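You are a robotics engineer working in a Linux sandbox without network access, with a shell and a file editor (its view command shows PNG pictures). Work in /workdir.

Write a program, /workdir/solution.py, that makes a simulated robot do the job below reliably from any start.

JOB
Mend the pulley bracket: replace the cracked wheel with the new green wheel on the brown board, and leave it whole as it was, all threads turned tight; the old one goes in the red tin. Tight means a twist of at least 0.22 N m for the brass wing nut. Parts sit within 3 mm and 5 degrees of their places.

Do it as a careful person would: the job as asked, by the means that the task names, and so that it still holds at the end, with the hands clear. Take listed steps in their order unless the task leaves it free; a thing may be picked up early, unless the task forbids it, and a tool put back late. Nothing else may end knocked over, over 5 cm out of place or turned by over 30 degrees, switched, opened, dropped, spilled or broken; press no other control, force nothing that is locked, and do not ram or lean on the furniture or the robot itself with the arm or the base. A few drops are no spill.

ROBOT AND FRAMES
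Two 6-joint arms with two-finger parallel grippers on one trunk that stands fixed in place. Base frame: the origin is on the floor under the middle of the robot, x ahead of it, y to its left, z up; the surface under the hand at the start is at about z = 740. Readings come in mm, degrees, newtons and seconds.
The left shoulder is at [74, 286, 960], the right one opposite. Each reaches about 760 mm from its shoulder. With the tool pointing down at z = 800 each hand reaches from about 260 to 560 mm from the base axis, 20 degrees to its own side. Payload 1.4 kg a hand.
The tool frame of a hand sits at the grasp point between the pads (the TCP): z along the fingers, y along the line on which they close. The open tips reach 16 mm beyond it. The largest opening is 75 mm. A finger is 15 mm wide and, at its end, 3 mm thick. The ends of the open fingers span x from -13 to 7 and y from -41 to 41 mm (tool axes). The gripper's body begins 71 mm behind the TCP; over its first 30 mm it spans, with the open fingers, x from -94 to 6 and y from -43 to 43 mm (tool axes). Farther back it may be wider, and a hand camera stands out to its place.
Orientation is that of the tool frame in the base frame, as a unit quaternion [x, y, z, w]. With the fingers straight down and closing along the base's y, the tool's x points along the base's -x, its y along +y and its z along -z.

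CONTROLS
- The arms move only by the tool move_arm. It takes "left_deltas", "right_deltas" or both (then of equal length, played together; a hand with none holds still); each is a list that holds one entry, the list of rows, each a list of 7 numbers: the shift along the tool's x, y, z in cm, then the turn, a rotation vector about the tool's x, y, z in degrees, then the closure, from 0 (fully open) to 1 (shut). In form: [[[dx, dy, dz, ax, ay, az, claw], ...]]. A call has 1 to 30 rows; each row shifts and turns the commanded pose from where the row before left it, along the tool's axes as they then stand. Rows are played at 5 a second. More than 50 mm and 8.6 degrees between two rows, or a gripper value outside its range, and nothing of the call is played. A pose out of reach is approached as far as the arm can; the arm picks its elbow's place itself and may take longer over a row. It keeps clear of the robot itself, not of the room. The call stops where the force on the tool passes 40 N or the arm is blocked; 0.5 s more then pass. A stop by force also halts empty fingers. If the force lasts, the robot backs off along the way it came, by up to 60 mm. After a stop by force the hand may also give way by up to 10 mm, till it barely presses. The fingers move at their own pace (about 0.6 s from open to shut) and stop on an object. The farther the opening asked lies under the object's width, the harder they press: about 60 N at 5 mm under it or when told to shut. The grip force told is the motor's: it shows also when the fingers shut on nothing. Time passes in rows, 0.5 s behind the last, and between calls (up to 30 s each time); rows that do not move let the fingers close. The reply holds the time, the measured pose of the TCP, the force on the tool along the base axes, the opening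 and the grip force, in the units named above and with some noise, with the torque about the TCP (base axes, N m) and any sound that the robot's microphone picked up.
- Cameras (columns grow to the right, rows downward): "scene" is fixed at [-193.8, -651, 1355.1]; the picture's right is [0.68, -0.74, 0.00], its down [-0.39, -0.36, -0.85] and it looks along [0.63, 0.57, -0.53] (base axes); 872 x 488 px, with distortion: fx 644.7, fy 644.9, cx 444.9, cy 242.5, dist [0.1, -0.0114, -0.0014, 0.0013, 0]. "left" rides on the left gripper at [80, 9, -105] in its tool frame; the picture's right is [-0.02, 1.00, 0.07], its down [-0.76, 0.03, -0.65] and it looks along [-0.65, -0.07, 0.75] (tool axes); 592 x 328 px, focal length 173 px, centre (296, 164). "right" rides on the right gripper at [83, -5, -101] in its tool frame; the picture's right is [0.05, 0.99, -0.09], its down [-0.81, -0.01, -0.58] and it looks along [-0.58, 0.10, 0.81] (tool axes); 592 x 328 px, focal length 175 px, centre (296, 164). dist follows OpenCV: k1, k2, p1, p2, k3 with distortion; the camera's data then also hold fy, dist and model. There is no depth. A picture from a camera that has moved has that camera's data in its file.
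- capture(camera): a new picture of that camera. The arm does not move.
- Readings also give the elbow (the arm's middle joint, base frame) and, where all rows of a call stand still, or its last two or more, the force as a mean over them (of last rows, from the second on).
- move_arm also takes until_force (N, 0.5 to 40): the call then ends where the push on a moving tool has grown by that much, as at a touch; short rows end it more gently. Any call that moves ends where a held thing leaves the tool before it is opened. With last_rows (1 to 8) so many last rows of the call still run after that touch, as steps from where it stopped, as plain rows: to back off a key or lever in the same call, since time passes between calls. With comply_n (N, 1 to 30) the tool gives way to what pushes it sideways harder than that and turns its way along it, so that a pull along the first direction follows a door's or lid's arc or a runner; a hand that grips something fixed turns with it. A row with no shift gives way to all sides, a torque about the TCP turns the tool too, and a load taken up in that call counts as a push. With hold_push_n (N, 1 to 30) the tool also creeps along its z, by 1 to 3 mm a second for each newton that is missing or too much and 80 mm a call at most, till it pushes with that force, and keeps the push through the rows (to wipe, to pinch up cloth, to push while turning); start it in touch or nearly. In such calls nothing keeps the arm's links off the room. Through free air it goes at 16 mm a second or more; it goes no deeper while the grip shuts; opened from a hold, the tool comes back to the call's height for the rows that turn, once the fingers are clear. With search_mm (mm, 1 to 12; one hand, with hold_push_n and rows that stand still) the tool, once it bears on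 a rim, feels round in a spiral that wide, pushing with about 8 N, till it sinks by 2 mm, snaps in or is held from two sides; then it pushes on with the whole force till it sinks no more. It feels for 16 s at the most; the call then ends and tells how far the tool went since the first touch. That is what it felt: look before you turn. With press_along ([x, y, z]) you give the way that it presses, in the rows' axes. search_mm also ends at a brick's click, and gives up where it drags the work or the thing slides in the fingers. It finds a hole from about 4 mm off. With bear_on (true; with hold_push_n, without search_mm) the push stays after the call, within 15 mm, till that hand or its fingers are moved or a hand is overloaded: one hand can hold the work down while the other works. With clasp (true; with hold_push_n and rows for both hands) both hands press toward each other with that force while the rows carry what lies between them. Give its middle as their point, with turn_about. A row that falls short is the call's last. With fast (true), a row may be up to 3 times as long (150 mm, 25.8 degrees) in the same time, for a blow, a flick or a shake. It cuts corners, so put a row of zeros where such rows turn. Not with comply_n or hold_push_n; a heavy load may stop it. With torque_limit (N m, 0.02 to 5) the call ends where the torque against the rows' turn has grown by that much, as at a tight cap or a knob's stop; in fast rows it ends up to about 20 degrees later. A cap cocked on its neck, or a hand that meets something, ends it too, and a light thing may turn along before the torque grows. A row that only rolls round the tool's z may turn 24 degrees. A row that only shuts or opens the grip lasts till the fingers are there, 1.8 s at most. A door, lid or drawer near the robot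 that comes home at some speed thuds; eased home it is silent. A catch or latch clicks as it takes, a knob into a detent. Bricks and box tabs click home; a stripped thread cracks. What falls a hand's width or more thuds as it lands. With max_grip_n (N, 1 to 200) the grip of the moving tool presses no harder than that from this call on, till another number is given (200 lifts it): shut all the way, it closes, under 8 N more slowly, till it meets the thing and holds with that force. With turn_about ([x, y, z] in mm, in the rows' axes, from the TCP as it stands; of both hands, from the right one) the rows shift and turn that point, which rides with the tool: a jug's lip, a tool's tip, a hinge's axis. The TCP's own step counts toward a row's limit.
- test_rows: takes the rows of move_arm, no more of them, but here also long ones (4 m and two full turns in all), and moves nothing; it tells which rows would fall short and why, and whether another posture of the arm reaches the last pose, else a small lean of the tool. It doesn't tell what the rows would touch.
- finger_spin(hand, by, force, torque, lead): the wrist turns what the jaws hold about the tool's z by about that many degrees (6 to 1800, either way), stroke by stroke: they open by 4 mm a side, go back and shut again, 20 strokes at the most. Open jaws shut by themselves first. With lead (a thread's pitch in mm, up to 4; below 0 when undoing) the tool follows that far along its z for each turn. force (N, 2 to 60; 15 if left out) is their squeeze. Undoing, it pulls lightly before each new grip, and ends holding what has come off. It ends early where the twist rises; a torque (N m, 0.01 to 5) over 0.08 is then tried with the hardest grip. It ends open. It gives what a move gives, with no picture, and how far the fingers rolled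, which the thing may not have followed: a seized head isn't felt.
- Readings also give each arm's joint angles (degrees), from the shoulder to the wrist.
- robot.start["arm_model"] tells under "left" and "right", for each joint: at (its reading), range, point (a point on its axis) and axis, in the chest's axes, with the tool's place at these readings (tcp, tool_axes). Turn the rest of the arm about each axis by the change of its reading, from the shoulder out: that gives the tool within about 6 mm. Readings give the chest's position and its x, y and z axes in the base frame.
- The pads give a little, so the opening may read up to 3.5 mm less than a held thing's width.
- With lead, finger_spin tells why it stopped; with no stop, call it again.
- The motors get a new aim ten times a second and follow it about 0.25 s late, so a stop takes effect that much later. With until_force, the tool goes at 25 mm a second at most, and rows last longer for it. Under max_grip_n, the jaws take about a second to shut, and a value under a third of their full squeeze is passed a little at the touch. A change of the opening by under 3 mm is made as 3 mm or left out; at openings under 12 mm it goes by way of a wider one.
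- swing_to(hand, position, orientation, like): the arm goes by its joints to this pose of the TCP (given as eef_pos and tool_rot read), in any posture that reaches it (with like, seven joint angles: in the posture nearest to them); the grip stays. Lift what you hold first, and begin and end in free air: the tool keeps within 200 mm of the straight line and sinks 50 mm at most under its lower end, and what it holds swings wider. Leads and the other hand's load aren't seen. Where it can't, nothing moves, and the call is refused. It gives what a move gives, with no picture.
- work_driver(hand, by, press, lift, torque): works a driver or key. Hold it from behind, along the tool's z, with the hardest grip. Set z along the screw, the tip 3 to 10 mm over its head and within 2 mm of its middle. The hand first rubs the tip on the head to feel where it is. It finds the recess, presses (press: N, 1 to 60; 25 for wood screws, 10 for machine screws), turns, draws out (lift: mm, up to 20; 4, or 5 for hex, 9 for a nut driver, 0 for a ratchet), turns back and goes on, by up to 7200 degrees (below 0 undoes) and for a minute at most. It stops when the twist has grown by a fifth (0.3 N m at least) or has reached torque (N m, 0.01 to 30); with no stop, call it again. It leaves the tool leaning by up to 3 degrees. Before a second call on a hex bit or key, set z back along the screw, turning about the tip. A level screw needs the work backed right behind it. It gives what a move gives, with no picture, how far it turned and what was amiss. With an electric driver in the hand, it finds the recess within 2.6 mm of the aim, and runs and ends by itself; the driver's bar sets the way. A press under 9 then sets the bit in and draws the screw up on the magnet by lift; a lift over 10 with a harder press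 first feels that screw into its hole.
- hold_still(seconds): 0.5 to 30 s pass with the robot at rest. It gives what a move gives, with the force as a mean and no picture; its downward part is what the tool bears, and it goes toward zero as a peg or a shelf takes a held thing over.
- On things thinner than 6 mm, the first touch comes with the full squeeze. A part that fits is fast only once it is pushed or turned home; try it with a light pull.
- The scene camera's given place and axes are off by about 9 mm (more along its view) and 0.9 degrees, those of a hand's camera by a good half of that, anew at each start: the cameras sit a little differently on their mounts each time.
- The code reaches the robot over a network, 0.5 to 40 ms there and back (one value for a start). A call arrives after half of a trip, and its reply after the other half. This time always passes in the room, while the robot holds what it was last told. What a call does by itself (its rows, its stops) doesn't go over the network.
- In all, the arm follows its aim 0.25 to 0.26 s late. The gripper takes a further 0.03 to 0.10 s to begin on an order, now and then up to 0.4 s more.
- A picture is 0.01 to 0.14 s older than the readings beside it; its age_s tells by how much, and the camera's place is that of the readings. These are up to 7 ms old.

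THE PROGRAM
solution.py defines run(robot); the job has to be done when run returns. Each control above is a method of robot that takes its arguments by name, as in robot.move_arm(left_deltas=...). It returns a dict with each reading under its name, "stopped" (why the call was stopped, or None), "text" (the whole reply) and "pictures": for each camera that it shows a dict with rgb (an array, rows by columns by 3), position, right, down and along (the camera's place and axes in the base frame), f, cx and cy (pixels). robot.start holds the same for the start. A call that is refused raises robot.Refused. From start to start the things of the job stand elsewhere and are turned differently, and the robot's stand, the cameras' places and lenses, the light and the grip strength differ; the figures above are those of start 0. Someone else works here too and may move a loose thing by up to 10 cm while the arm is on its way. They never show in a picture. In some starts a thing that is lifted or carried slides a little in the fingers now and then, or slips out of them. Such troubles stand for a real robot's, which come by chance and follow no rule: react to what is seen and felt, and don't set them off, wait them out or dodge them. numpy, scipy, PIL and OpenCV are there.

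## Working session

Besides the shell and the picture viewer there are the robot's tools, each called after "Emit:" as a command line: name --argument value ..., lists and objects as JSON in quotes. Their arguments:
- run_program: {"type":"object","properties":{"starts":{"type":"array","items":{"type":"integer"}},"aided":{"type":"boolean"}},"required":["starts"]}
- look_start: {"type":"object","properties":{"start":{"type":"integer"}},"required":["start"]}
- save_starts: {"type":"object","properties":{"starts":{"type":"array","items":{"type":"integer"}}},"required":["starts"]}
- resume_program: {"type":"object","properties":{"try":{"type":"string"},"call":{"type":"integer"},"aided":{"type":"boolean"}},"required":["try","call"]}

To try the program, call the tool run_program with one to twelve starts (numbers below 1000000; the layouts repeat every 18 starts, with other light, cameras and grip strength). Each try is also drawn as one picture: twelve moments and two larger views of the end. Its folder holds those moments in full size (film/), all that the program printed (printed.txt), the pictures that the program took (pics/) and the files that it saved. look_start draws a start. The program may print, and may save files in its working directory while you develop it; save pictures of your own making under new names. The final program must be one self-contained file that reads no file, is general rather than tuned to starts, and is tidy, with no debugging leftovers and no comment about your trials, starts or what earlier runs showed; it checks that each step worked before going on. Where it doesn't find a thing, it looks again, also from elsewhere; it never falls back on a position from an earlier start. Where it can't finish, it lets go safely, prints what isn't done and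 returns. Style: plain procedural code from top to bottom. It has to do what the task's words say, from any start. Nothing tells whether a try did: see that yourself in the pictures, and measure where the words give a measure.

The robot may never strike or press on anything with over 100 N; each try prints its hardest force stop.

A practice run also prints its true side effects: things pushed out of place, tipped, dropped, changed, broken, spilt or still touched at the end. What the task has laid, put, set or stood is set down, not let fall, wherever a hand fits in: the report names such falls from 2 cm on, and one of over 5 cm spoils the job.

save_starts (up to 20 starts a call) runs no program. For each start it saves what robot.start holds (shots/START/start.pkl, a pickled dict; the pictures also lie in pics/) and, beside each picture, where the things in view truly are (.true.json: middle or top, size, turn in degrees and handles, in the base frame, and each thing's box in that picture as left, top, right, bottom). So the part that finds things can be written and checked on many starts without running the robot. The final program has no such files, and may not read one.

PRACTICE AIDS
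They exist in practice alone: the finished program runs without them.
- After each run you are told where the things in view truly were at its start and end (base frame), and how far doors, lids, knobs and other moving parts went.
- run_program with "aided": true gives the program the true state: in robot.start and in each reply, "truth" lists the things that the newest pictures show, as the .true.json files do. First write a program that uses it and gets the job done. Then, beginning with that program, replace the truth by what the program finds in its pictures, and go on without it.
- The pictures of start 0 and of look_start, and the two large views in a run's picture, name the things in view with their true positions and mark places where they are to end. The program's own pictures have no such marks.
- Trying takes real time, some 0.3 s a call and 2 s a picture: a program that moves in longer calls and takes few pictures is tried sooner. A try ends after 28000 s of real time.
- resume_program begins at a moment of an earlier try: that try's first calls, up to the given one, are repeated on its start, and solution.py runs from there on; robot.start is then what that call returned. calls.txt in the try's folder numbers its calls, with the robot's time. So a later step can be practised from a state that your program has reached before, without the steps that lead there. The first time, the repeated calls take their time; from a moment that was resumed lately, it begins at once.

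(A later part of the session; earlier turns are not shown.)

Emit:
run_program --starts '[42,45,50,52,41,43,55]' --aided true

```text
start 42: the program ran to its end; ended at 815 s after 617 calls; force stops 0; side effects: none; picture: runs/023_start42/film.png
truly, at the start (base frame, mm): green wheel middle [420.0, 265.0, 768.0], turned -76.0 degrees; green wheel middle [435.0, 201.0, 768.0], turned -76.0 degrees; green wheel middle [587.0, -78.0, 760.0], turned 26.0 degrees; green wheel middle [467.0, 73.0, 768.0], turned -76.0 degrees; keeper bar middle [443.0, 169.0, 782.0], turned -76.0 degrees; brass wing nut middle [407.0, 320.0, 796.0], turned -76.0 degrees; thread cap middle [407.0, 320.0, 819.0], turned -76.0 degrees; brass wing nut middle [480.0, 18.0, 796.0], turned -76.0 degrees; thread cap middle [480.0, 18.0, 819.0], turned -76.0 degrees; cracked wheel middle [451.0, 137.0, 768.0], turned -76.0 degrees; red tin top [331.0, 521.0, 758.0], turned 64.0 degrees; hall door lever middle [409.0, -620.0, 1027.0], turned to -0.0 degrees (shut 0.0, open 40.0); washing line bracket middle [443.0, 169.0, 789.0], turned -76.0 degrees; brown board middle [404.0, 160.0, 753.0], turned -76.0 degrees; red tin middle [331.0, 521.0, 769.0], turned 64.0 degrees; hall door middle [128.0, -688.0, 1005.0], turned to 0.0 degrees (shut 0.0, open 100.0)
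truly, at the end (base frame, mm): green wheel middle [420.0, 265.0, 768.0], turned -77.0 degrees; green wheel middle [436.0, 201.0, 768.0], turned -77.0 degrees; green wheel middle [451.0, 136.0, 768.0], turned 62.0 degrees; green wheel middle [467.0, 73.0, 768.0], turned -77.0 degrees; keeper bar middle [444.0, 168.0, 782.0], turned -76.0 degrees; brass wing nut middle [407.0, 320.0, 796.0], turned -176.0 degrees; thread cap middle [407.0, 320.0, 819.0], turned -82.0 degrees; brass wing nut middle [480.0, 18.0, 796.0], turned 39.0 degrees; thread cap middle [480.0, 18.0, 819.0], turned -51.0 degrees; cracked wheel middle [332.0, 520.0, 766.0], turned -42.0 degrees; red tin top [331.0, 521.0, 758.0], turned 64.0 degrees; red tin middle [331.0, 521.0, 769.0], turned 64.0 degrees; washing line bracket middle [443.0, 169.0, 789.0], turned -77.0 degrees; brown board middle [404.0, 160.0, 753.0], turned -76.0 degrees; pulley bracket leaflet middle [631.0, 218.0, 879.0], turned -75.0 degrees
truly, parts that move: hall door lever turns from 0 (shut) to 40 (open) degrees: -0 at the start, -0 to -0 on the way, -0 at the end; hall door turns from 0 (shut) to 100 (open) degrees: 0 at the start, 0 to 0 on the way, 0 at the end

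start 45: the program ran to its end; ended at 902 s after 670 calls; force stops 0; side effects: none; picture: runs/023_start45/film.png
truly, at the start (base frame, mm): green wheel middle [464.0, 154.0, 762.0], turned -90.0 degrees; green wheel middle [464.0, 88.0, 762.0], turned -90.0 degrees; green wheel middle [538.0, -216.0, 754.0], turned -116.0 degrees; green wheel middle [463.0, -44.0, 762.0], turned -90.0 degrees; keeper bar middle [463.0, 55.0, 775.0], turned -90.0 degrees; brass wing nut middle [464.0, 210.0, 789.0], turned -90.0 degrees; thread cap middle [464.0, 210.0, 812.0], turned -90.0 degrees; brass wing nut middle [463.0, -100.0, 789.0], turned -90.0 degrees; thread cap middle [463.0, -100.0, 812.0], turned -90.0 degrees; cracked wheel middle [463.0, 22.0, 762.0], turned -90.0 degrees; red tin top [426.0, 403.0, 752.0], turned 14.0 degrees; washing line bracket middle [463.0, 55.0, 783.0], turned -90.0 degrees; brown board middle [423.0, 55.0, 747.0], turned -90.0 degrees; red tin middle [426.0, 403.0, 763.0], turned 14.0 degrees; pulley bracket leaflet middle [655.0, 83.0, 872.0], turned -89.0 degrees; hall door middle [-49.0, -701.0, 999.0], turned to 0.0 degrees (shut 0.0, open 100.0)
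truly, at the end (base frame, mm): green wheel middle [464.0, 154.0, 762.0], turned -90.0 degrees; green wheel middle [464.0, 88.0, 762.0], turned -90.0 degrees; green wheel middle [463.0, 22.0, 762.0], turned -92.0 degrees; green wheel middle [462.0, -44.0, 762.0], turned -90.0 degrees; keeper bar middle [464.0, 56.0, 775.0], turned -91.0 degrees; brass wing nut middle [465.0, 210.0, 789.0], turned 170.0 degrees; thread cap middle [465.0, 210.0, 812.0], turned -100.0 degrees; brass wing nut middle [462.0, -100.0, 789.0], turned 31.0 degrees; thread cap middle [462.0, -100.0, 812.0], turned -63.0 degrees; cracked wheel middle [428.0, 402.0, 760.0], turned 165.0 degrees; red tin middle [427.0, 403.0, 763.0], turned 14.0 degrees; washing line bracket middle [463.0, 55.0, 783.0], turned -90.0 degrees; brown board middle [423.0, 55.0, 747.0], turned -90.0 degrees; pulley bracket leaflet middle [655.0, 83.0, 872.0], turned -89.0 degrees
truly, parts that move: hall door turns from 0 (shut) to 100 (open) degrees: 0 at the start, 0 to 0 on the way, 0 at the end

start 50: the program ran to its end; ended at 674 s after 534 calls; force stops 0; side effects: pulley worn was dropped, not set down; picture: runs/023_start50/film.png
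truly, at the start (base frame, mm): green wheel middle [489.0, 66.0, 771.0], turned -99.0 degrees; green wheel middle [478.0, 1.0, 771.0], turned -99.0 degrees; green wheel middle [526.0, -367.0, 757.0], turned -95.0 degrees; green wheel middle [457.0, -129.0, 771.0], turned -99.0 degrees; keeper bar middle [473.0, -31.0, 785.0], turned -99.0 degrees; brass wing nut middle [498.0, 121.0, 799.0], turned -99.0 degrees; thread cap middle [498.0, 121.0, 821.0], turned -99.0 degrees; brass wing nut middle [448.0, -184.0, 799.0], turned -99.0 degrees; thread cap middle [448.0, -184.0, 821.0], turned -99.0 degrees; cracked wheel middle [467.0, -64.0, 771.0], turned -99.0 degrees; red tin top [508.0, 326.0, 761.0], turned -56.0 degrees; washing line bracket middle [473.0, -31.0, 792.0], turned -99.0 degrees; brown board middle [433.0, -25.0, 756.0], turned -99.0 degrees; red tin middle [508.0, 326.0, 772.0], turned -56.0 degrees; pulley bracket leaflet middle [679.0, -23.0, 882.0], turned -94.0 degrees
truly, at the end (base frame, mm): green wheel middle [488.0, 67.0, 771.0], turned -101.0 degrees; green wheel middle [477.0, 1.0, 771.0], turned -99.0 degrees; green wheel middle [526.0, -367.0, 757.0], turned -95.0 degrees; green wheel middle [456.0, -129.0, 771.0], turned -99.0 degrees; keeper bar middle [407.0, -21.0, 761.0], turned -99.0 degrees; brass wing nut middle [376.0, 122.0, 767.0], turned 151.0 degrees; thread cap middle [398.0, 183.0, 766.0], turned -110.0 degrees; brass wing nut middle [333.0, -145.0, 767.0], turned 38.0 degrees; thread cap middle [335.0, -211.0, 766.0], turned -71.0 degrees; cracked wheel middle [315.0, 32.0, 762.0], turned -33.0 degrees; red tin top [508.0, 326.0, 761.0], turned -56.0 degrees; red tin middle [508.0, 326.0, 772.0], turned -56.0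 degrees; washing line bracket middle [472.0, -31.0, 792.0], turned -99.0 degrees; brown board middle [433.0, -25.0, 756.0], turned -99.0 degrees; pulley bracket leaflet middle [679.0, -23.0, 882.0], turned -94.0 degrees
Gave up because the cracked wheel was not found.
Not done: put the cracked wheel in the tin, fit the new wheel, put the keeper bar back, tighten the right nut, tighten the left nut, push the right cap on, push the left cap on

start 52: the program ran to its end; ended at 992 s after 773 calls; force stops 0; side effects: none; picture: runs/023_start52/film.png
truly, at the start (base frame, mm): green wheel middle [508.0, -14.0, 754.0], turned -89.0 degrees; green wheel middle [509.0, -80.0, 754.0], turned -89.0 degrees; green wheel middle [635.0, -392.0, 740.0], turned -119.0 degrees; green wheel middle [512.0, -212.0, 754.0], turned -89.0 degrees; keeper bar middle [510.0, -113.0, 767.0], turned -89.0 degrees; brass wing nut middle [507.0, 42.0, 781.0], turned -89.0 degrees; thread cap middle [507.0, 42.0, 804.0], turned -89.0 degrees; brass wing nut middle [514.0, -268.0, 781.0], turned -89.0 degrees; thread cap middle [514.0, -268.0, 804.0], turned -89.0 degrees; cracked wheel middle [511.0, -146.0, 754.0], turned -89.0 degrees; red tin top [487.0, 237.0, 744.0], turned -88.0 degrees; washing line bracket middle [510.0, -113.0, 775.0], turned -89.0 degrees; red tin middle [487.0, 237.0, 755.0], turned -88.0 degrees; brown board middle [470.0, -114.0, 739.0], turned -89.0 degrees; hall door middle [19.0, -883.0, 991.0], turned to 0.0 degrees (shut 0.0, open 100.0)
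truly, at the end (base frame, mm): green wheel middle [508.0, -14.0, 754.0], turned -89.0 degrees; green wheel middle [509.0, -80.0, 754.0], turned -89.0 degrees; green wheel middle [511.0, -146.0, 754.0], turned -62.0 degrees; green wheel middle [511.0, -211.0, 754.0], turned -89.0 degrees; keeper bar middle [510.0, -113.0, 767.0], turned -89.0 degrees; brass wing nut middle [507.0, 42.0, 781.0], turned 151.0 degrees; thread cap middle [507.0, 42.0, 804.0], turned -122.0 degrees; brass wing nut middle [513.0, -268.0, 781.0], turned 4.0 degrees; thread cap middle [513.0, -268.0, 804.0], turned -88.0 degrees; cracked wheel middle [488.0, 237.0, 752.0], turned -28.0 degrees; red tin middle [487.0, 237.0, 755.0], turned -88.0 degrees; washing line bracket middle [510.0, -113.0, 775.0], turned -89.0 degrees; brown board middle [470.0, -114.0, 739.0], turned -89.0 degrees; pulley bracket leaflet middle [710.0, -94.0, 864.0], turned -87.0 degrees
truly, parts that move: hall door turns from 0 (shut) to 100 (open) degrees: 0 at the start, 0 to 0 on the way, 0 at the end

start 41: the program ran to its end; ended at 1091 s after 818 calls; force stops 0; side effects: none; picture: runs/023_start41/film.png
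truly, at the start (base frame, mm): green wheel middle [510.0, 110.0, 766.0], turned -84.0 degrees; green wheel middle [517.0, 45.0, 766.0], turned -84.0 degrees; green wheel middle [525.0, -279.0, 760.0], turned -47.0 degrees; green wheel middle [530.0, -87.0, 766.0], turned -84.0 degrees; keeper bar middle [520.0, 12.0, 780.0], turned -84.0 degrees; brass wing nut middle [505.0, 166.0, 794.0], turned -84.0 degrees; thread cap middle [505.0, 166.0, 816.0], turned -84.0 degrees; brass wing nut middle [536.0, -142.0, 794.0], turned -84.0 degrees; thread cap middle [536.0, -142.0, 816.0], turned -84.0 degrees; cracked wheel middle [524.0, -21.0, 766.0], turned -84.0 degrees; red tin top [451.0, 342.0, 756.0], turned -95.0 degrees; red tin middle [451.0, 342.0, 767.0], turned -95.0 degrees; hall door middle [90.0, -794.0, 1003.0], turned to 0.0 degrees (shut 0.0, open 100.0)
truly, at the end (base frame, mm): green wheel middle [511.0, 110.0, 766.0], turned -84.0 degrees; green wheel middle [517.0, 45.0, 766.0], turned -85.0 degrees; green wheel middle [524.0, -21.0, 766.0], turned -68.0 degrees; green wheel middle [531.0, -87.0, 766.0], turned -84.0 degrees; keeper bar middle [521.0, 12.0, 780.0], turned -84.0 degrees; brass wing nut middle [505.0, 166.0, 794.0], turned 165.0 degrees; thread cap middle [505.0, 166.0, 816.0], turned -106.0 degrees; brass wing nut middle [536.0, -143.0, 794.0], turned 20.0 degrees; thread cap middle [536.0, -143.0, 816.0], turned -73.0 degrees; red tin middle [451.0, 342.0, 767.0], turned -95.0 degrees; washing line bracket middle [521.0, 12.0, 787.0], turned -84.0 degrees; brown board middle [481.0, 8.0, 751.0], turned -84.0 degrees; pulley bracket leaflet middle [731.0, -17.0, 877.0], turned -78.0 degrees
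truly, parts that move: hall door turns from 0 (shut) to 100 (open) degrees: 0 at the start, 0 to 0 on the way, 0 at the end; hall door lever turns from 0 (shut) to 40 (open) degrees: -0 at the start, -0 to -0 on the way, -0 at the end

start 43: the program ran to its end; ended at 700 s after 567 calls; force stops 0; side effects: none; picture: runs/023_start43/film.png
truly, at the start (base frame, mm): green wheel middle [469.0, 52.0, 760.0], turned -92.0 degrees; green wheel middle [466.0, -14.0, 760.0], turned -92.0 degrees; green wheel middle [494.0, -427.0, 754.0], turned -2.0 degrees; green wheel middle [461.0, -146.0, 760.0], turned -92.0 degrees; keeper bar middle [465.0, -47.0, 773.0], turned -92.0 degrees; brass wing nut middle [471.0, 108.0, 787.0], turned -92.0 degrees; thread cap middle [471.0, 108.0, 810.0], turned -92.0 degrees; brass wing nut middle [459.0, -202.0, 787.0], turned -92.0 degrees; thread cap middle [459.0, -202.0, 810.0], turned -92.0 degrees; cracked wheel middle [463.0, -80.0, 760.0], turned -92.0 degrees; red tin top [460.0, 314.0, 750.0], turned 90.0 degrees; washing line bracket middle [465.0, -47.0, 781.0], turned -92.0 degrees; brown board middle [425.0, -45.0, 745.0], turned -92.0 degrees; red tin middle [460.0, 314.0, 761.0], turned 90.0 degrees; hall door middle [-72.0, -786.0, 997.0], turned to 0.0 degrees (shut 0.0, open 100.0)
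truly, at the end (base frame, mm): green wheel middle [468.0, 52.0, 760.0], turned -92.0 degrees; green wheel middle [466.0, -14.0, 760.0], turned -92.0 degrees; green wheel middle [494.0, -426.0, 754.0], turned -2.0 degrees; green wheel middle [460.0, -145.0, 760.0], turned -92.0 degrees; keeper bar middle [398.0, -43.0, 750.0], turned -92.0 degrees; brass wing nut middle [349.0, 94.0, 756.0], turned 142.0 degrees; thread cap middle [366.0, 154.0, 754.0], turned -117.0 degrees; brass wing nut middle [339.0, -176.0, 756.0], turned 24.0 degrees; thread cap middle [348.0, -241.0, 754.0], turned -79.0 degrees; cracked wheel middle [463.0, -79.0, 760.0], turned -92.0 degrees; red tin top [459.0, 314.0, 750.0], turned 90.0 degrees; red tin middle [459.0, 314.0, 761.0], turned 90.0 degrees; washing line bracket middle [464.0, -47.0, 781.0], turned -92.0 degrees; brown board middle [425.0, -45.0, 745.0], turned -92.0 degrees; pulley bracket leaflet middle [669.0, 8.0, 870.0], turned -94.0 degrees
truly, parts that move: hall door turns from 0 (shut) to 100 (open) degrees: 0 at the start, 0 to 0 on the way, 0 at the end
Gave up because the cracked wheel was not found.
Not done: put the cracked wheel in the tin, fit the new wheel, put the keeper bar back, tighten the right nut, tighten the left nut, push the right cap on, push the left cap on

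start 55: the program ran to its end; ended at 929 s after 711 calls; force stops 0; side effects: none; picture: runs/023_start55/film.png
truly, at the start (base frame, mm): green wheel middle [528.0, -55.0, 756.0], turned -100.0 degrees; green wheel middle [516.0, -120.0, 756.0], turned -100.0 degrees; green wheel middle [499.0, -508.0, 750.0], turned -98.0 degrees; green wheel middle [492.0, -250.0, 756.0], turned -100.0 degrees; keeper bar middle [510.0, -152.0, 770.0], turned -100.0 degrees; brass wing nut middle [538.0, 0.0, 784.0], turned -100.0 degrees; thread cap middle [538.0, 0.0, 807.0], turned -100.0 degrees; brass wing nut middle [482.0, -305.0, 784.0], turned -100.0 degrees; thread cap middle [482.0, -305.0, 807.0], turned -100.0 degrees; cracked wheel middle [504.0, -185.0, 756.0], turned -100.0 degrees; red tin top [529.0, 200.0, 746.0], turned -166.0 degrees; brown board middle [470.0, -145.0, 741.0], turned -100.0 degrees; washing line bracket middle [510.0, -152.0, 777.0], turned -100.0 degrees; red tin middle [529.0, 200.0, 757.0], turned -166.0 degrees; pulley bracket leaflet middle [725.0, -137.0, 867.0], turned -106.0 degrees
truly, at the end (base frame, mm): green wheel middle [527.0, -55.0, 756.0], turned -100.0 degrees; green wheel middle [515.0, -120.0, 756.0], turned -101.0 degrees; green wheel middle [503.0, -185.0, 756.0], turned 101.0 degrees; green wheel middle [491.0, -250.0, 756.0], turned -101.0 degrees; keeper bar middle [509.0, -153.0, 770.0], turned -100.0 degrees; brass wing nut middle [537.0, 0.0, 784.0], turned 149.0 degrees; thread cap middle [537.0, 0.0, 807.0], turned -121.0 degrees; brass wing nut middle [481.0, -305.0, 784.0], turned -3.0 degrees; thread cap middle [481.0, -305.0, 807.0], turned -94.0 degrees; cracked wheel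 middle [528.0, 197.0, 754.0], turned -70.0 degrees; red tin top [529.0, 200.0, 746.0], turned -166.0 degrees; red tin middle [529.0, 200.0, 757.0], turned -166.0 degrees; washing line bracket middle [509.0, -153.0, 777.0], turned -100.0 degrees; brown board middle [470.0, -145.0, 741.0], turned -100.0 degrees; pulley bracket leaflet middle [725.0, -137.0, 867.0], turned -106.0 degrees
```

```bash
cd /workdir && ls dev dev/src && wc -l dev/src/* && cat dev/build.sh && ls runs | tail -12
```

```text
dev:
base0.py
build.sh
devkit.py
ds.py
e1.py
e2.py
e3.py
e4.py
e5.py
e6.py
e7.py
e8.py
ed.py
fake.py
fk
fl
lf
lg
lr
mont.py
mv.py
replay.py
rv.py
sl.py
src
src_019
src_020
t1.py
t2.py
t3.py
t4.py
t5.py
t6.py
t7.py
tr.py
vis0.py
x1.py
x2.py
x3.py
x4.py

dev/src:
a_head.py
b_arm.py
c_shapes.py
d_vision.py
e_parts.py
f_handle.py
g_job.py
  139 dev/src/a_head.py
  247 dev/src/b_arm.py
   67 dev/src/c_shapes.py
  377 dev/src/d_vision.py
  233 dev/src/e_parts.py
  307 dev/src/f_handle.py
  398 dev/src/g_job.py
 1768 total
#!/bin/bash
# build.sh [experiment.py] -> dev build with recorder;  build.sh final -> clean build
cd /workdir
if [ "$1" = final ]; then cat dev/src/*.py | grep -v '#DEV' > solution.py
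else cat dev/src/*.py $1 dev/devkit.py > solution.py; fi
python3 -c "import solution"
022_start42
022_start43
022_start44
022_start45
022_start46
023_start41
023_start42
023_start43
023_start45
023_start50
023_start52
023_start55
```

```bash
cd /workdir && cat dev/src/e_parts*
```

```text
# ---------------------------------------------------------------- where the parts are

def in_tin(place):
    tin = parts["tin"]
    return tin["at"] == "board" and np.all(np.abs(apply(inverse(tin["pose"]), place)[:2]) < TIN_INSIDE)


def floor_at(place, rim=0.0):
    """Height of the board, or beside it of the table."""
    on_board = (place[0] > BOARD_X[0] - rim) & (place[0] < BOARD_X[1] + rim)
    return TABLE * np.logical_not(on_board & (abs(place[1]) < BOARD_Y + rim))


def lowest(kind, pose):
    return apply(pose, CORNERS[kind])[:, 2].min()


def things_beside(*names):
    """The bracket and all known parts but the named ones."""
    return [("bracket", np.eye(4))] + [(part["kind"], pose_of(name)) for name, part in parts.items()
                                       if name not in names and part["at"] != "lost"]


def fit_part(views, name, pose, slack, about=None, reaches=(4, 2.5, 2)):
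    """Fit one part to the views; the slack counts along and about the axes of 'about'."""
    about = shift(*pose[:3, 3]) if about is None else about
    inner = inverse(about) @ pose
    found, share, count = fit_edges(views, [(parts[name]["kind"], inner)], about,
                                    np.array(slack, float), things_beside(name, "tin"), reaches)
    return found @ inner, share, count


def refit(view, name, pose, slack, about=None):
    """Like fit_part; a nut's thin wings are also tried a little turned."""
    yaws = range(-12, 13, 6) if parts[name]["kind"] == "nut" else [0]
    starts = [displaced(pose, np.array([0, 0, 0, 0, 0, yaw])) for yaw in yaws]
    return max((fit_part([view], name, start, slack, about) for start in starts), key=merit)


def lying_slack(name, way):
    """How far off a part may be; if it lies flat on the board, only along the board."""
    kind, pose = parts[name]["kind"], parts[name]["pose"]
    flat = floor_at(pose[:3, 3], -8) == 0 and abs(lowest(kind, pose)) < 0.5
    if flat or parts[name]["at"] == "bracket":
        return way, way, 0.05, 0.1, 0.1, 3 * way
    return way, way, 1, 3, 3, 3 * way


def see(view, name):
    """Refit a part that lies loose. False if it is no longer there."""
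    part = parts[name]
    pose, share, count = refit(view, name, part["pose"], lying_slack(name, 3))
    note("see", name, "%.2f %d" % (share, count), told(name, pose))  #DEV
    if not view["sure"] or share < 0.75 * LEAST_SHARE[part["kind"]] or count < 8:
        return False
    part["pose"] = pose
    return True


def colour_mask(view, colour):
    """Pixels of a colour, judged against the brown of the board; pale ones only on the board."""
    shades = np.log(cv2.GaussianBlur(view["rgb"], (0, 0), 0.8) + 8)
    pixels = np.dstack(np.indices(view["hidden"].shape)[::-1])
    on_board = floor_at(on_level(view, pixels, 0).T).reshape(view["hidden"].shape) == 0
    board = shades[on_board & (view["hidden"] == 0)]
    brown = np.median(board, axis=0) if len(board) else np.log([170, 120, 95])
    red, green, blue = np.moveaxis(shades - brown, 2, 0)
    cream = (2 * green - red - blue > 0.18) & (np.abs(red - green + 0.2) < 0.17) & on_board
    return {"green": green_mask(view),
            "red": (red - green > 0.35) & (green - blue < 0.25),
            "brass": (green - blue > 0.32) & (red - green > -0.15) | cream & (green > 0.3),
            "black": (red + 2.5 * (red - blue) < -1.2) & (red < -0.35) & (red - green > -0.4),
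            "pitch black": (red < -1.25) & (red - green > -0.4),
            "cream": cv2.morphologyEx(cream.astype(np.uint8), cv2.MORPH_OPEN, np.ones((7, 7))) > 0,
            "steel": (red - blue < -0.25) & (red > -0.2) & (green < blue) & on_board}[colour]


def patches(view, name):
    """The largest patches that have the part's colour and belong to nothing known.

    A patch tells how far it spans in each direction, and where something may cut it short."""
    kind, back = parts[name]["kind"], inverse(view["pose"])
    hulls = [(other, apply(back @ pose, body["corners"]))
             for other, pose in things_beside(name, "tin") for body in SHAPES[other][other == "bracket":]]
    alike = [hull for other, hull in hulls if other in LOOKS_LIKE[parts[name]["colour"]]]
    unseen = np.pad(view["hidden"][1:-1, 1:-1], 1, constant_values=1)
    mask = colour_mask(view, parts[name]["colour"]) > silhouette(view, alike, 1)
    if kind == "cap":
        mask |= colour_mask(view, "pitch black")
    mask = cv2.morphologyEx((mask > unseen).astype(np.uint8), cv2.MORPH_CLOSE, np.ones((5, 5)))
    cut = cv2.dilate(unseen | silhouette(view, [hull for _, hull in hulls], 1), np.ones((5, 5)))
    rims = cv2.findContours(mask, cv2.RETR_EXTERNAL, cv2.CHAIN_APPROX_NONE)[0]
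    rims = [rim[:, 0] for rim in sorted(rims, key=cv2.contourArea) if cv2.contourArea(rim) > 25]
    return [{"view": view, "spans": (rim @ COMPASS).max(axis=0),
             "place": on_level(view, rim.mean(axis=0), CORNERS[kind][:, 2].mean())[0],
             "cut": cut[rim[:, 1], rim[:, 0]][(rim @ COMPASS).argmax(axis=0)] > 0}
            for rim in rims[:-7:-1]]


def fit_patches(seen, kind, start, freedom):
    """The pose at which a part's shape spans its patches, and by how many pixels it is off."""
    middle = shift(*CORNERS[kind].mean(axis=0))

    def pose_at(change):
        return displaced(start @ middle, change @ np.eye(6)[freedom]) @ inverse(middle)

    def misfit(change):
        corners = apply(pose_at(change), CORNERS[kind])
        over = np.array([(pixels_of(patch["view"], corners) @ COMPASS).max(axis=0) - patch["spans"]
                         for patch in seen])
        return np.where([patch["cut"] for patch in seen] & (over > 0), 0.1 * over, over).ravel()

    result = least_squares(misfit, np.ones(len(freedom)), loss="soft_l1", max_nfev=15)
    return pose_at(result.x), np.abs(result.fun).mean()


def flat_guesses(seen, kind, place, level):
    """Poses that suit the patches, for each way in which a part can lie on a level."""
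    guesses = []
    for tipping, rolling in WAYS_TO_LIE.get(kind, [(0, 0)]):
        for yaw in range(0, 360, 40):
            pose = frame(turn("ZYZ", [yaw, tipping, rolling]), place)
            pose = shift(z=level - lowest(kind, pose)) @ pose
            guesses.append(fit_patches(seen, kind, pose, [0, 1, 5]))
    return guesses


def make_out(views, name, place):
    """The pose of a part that shows near a place in the views, however it lies, and its fit."""
    kind, seen, fits, leaning = parts[name]["kind"], [], [], []
    for view in views:
        seen += [patch for patch in patches(view, name)
                 if length(patch["place"] - place) < CORNERS[kind].max() + 15][:1]
    if seen:
        levels = [floor_at(place)] + [WHEEL_SEAT] * bool(abs(place[0]) < 35 and abs(place[1]) < 200)
        fits = [fit_part(views, name, pose, (2, 2, 0.05, 0.1, 0.1, 8), shift(*place))
                for level in levels for pose, _ in flat_guesses(seen, kind, place, level)]
        leaning = [fit_patches(seen, kind, frame(rotation, place), range(6))[0]
                   for rotation in Rotation.create_group("I").as_matrix()]
    state["dbg"] = len(fits), fits  #DEV
    if kind == "bar":
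        leaning = [upright(x, 0, z, yaw) for x in range(-72, 30, 12) for z in (5, 25)
                   for yaw in (-6, 0, 6)]
    for pose in leaning:
        if kind in WAYS_TO_LIE or tilt(pose) < 90:
            pose, share, count = fit_part(views, name, pose, (5, 5, 5, 8, 8, 8), shift(*place),
                                          reaches=(12, 8, 5, 3, 2))
            fits.append((pose, share - LEANING_DOUBT[kind], count))
    return max(fits, key=merit, default=(None, 0, 0))


def look_from(x, y, z):
    """A view by the hand on that side, from as near to the place as it gets; None if unsure."""
    hand = "left" if y > 0 else "right"
    for ahead in sorted(range(-240, 41, 10), key=lambda ahead: abs(ahead - x)):
        lean = least_lean(hand, [((ahead, y, z), 0)], LEANS[:12])
        if lean is not None:
            pose = hand_pose((ahead, y, z), 0, *lean)
            if wrist_gap(hand, pose) < 60:
                go_home(OTHER[hand])
            travel({hand: pose})
            view = look(hand)
            return view if view["sure"] else None
    return None


def examine(name, place):
    """Look at a place from three sides. True if the part is made out there."""
    views = [look_from(place[0], place[1] + aside, CLEAR + 10) for aside in (-90, 0, 90)]
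    pose, share, count = make_out(list(filter(None, views)), name, place)
    note("examine", name, place.round(), "%.2f %d" % (share, count), told(name, pose) if count else "")  #DEV
    if share < LEAST_SHARE[parts[name]["kind"]] or count < 40:
        return False
    parts[name].update(at="board", pose=pose)
    return True


def search(name):
    """Look over the board for a part, first where it was last."""
    kind, last = parts[name]["kind"], parts[name]["pose"][:3, 3] * [1, 1, 0]
    parts[name]["at"], tried = "lost", []
    if kind == "bar" and examine(name, last):
        return
    stations = box((-230, -150, -70, 10), (-310, -190, -60, 60, 190, 310), [0])
    for x, y, _ in sorted(stations, key=lambda station: length(last - [50, 0, 0] - station)):
        view = look_from(x, y, 125)
        near = [patch for patch in patches(view, name)
                if length(patch["place"] - [x, y, 0]) < 200] if view else []
        for patch in sorted(near, key=lambda patch: length(patch["place"] - last)):
            guesses = flat_guesses([patch], kind, patch["place"], floor_at(patch["place"]))
            pose, off = min(guesses, key=lambda guess: guess[1])
            place = apply(pose, CORNERS[kind].mean(axis=0))
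            note("patch", name, place.round(), off)  #DEV
            if off < 2 + CORNERS[kind].max() / 12 and all(length(place - old) > 20 for old in tried):
                if examine(name, place):
                    return
                tried.append(place)
    raise Failed(f"the {name} was not found")


def see_load(view):
    """Correct the grip where the part in the fingers has slid."""
    arm = arms[view["hand"]]
    hand = view["pose"] @ inverse(arm["mount"])
    about = upright(*hand[:3, 3], heading(hand[:, 1]) - 90)
    kept = fit_part([view], arm["load"], hand @ arm["grip"], [0.01] * 6, about, reaches=(2,))
    slid = max((fit_part([view], arm["load"], shift(z=-sunk) @ hand @ arm["grip"],
                         (0.7, 0.5, 4, 1, 3, 2), about) for sunk in (0, 4, 8)), key=merit)
    note("load", arm["load"], "%.2f %d %.2f" % (kept[1], kept[2], slid[1]), difference(slid[0], kept[0]).round(1), told(arm["load"], kept[0]))  #DEV
    if slid[1] > max(kept[1] + 0.3, 0.55):
        arm["grip"] = inverse(hand) @ slid[0]


def count_turn(nut, by):
    nut["pose"] = nut["pose"] @ upright(0, 0, PITCH * by / 360, by)
    nut["pose"][2, 3] = np.clip(nut["pose"][2, 3], NUT_SEAT, THREAD_TOP)


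def see_nut(hand):
    """Check the counted turns of a nut against its picture. Gives the heading of its wings."""
    name, view = hand + " nut", look(hand, learn=False)
    fits = [fit_part([view], name, upright(0, SIDE[hand] * STUD_Y, z, yaw), (0.3, 0.3, 3, 0.5, 0.5, 15))
            for z in np.linspace(NUT_SEAT, THREAD_TOP, 3) for yaw in range(0, 180, 6)]
    pose, share, _ = max(fits, key=merit)
    note("nut", "%.2f" % share, told(name, pose), parts[name]["pose"][2, 3], heading(parts[name]["pose"][:, 0]))  #DEV
    if share < 0.5:
        raise Failed(f"the {name} is not seen on its stud")
    nut = parts[name]
    count_turn(nut, wrap(heading(pose[:, 0]) - heading(nut["pose"][:, 0]), 180))
    nut["pose"][2, 3] = np.clip(nut["pose"][2, 3], pose[2, 3] - 2.5, pose[2, 3] + 2.5)
    return heading(pose[:, 1])
```

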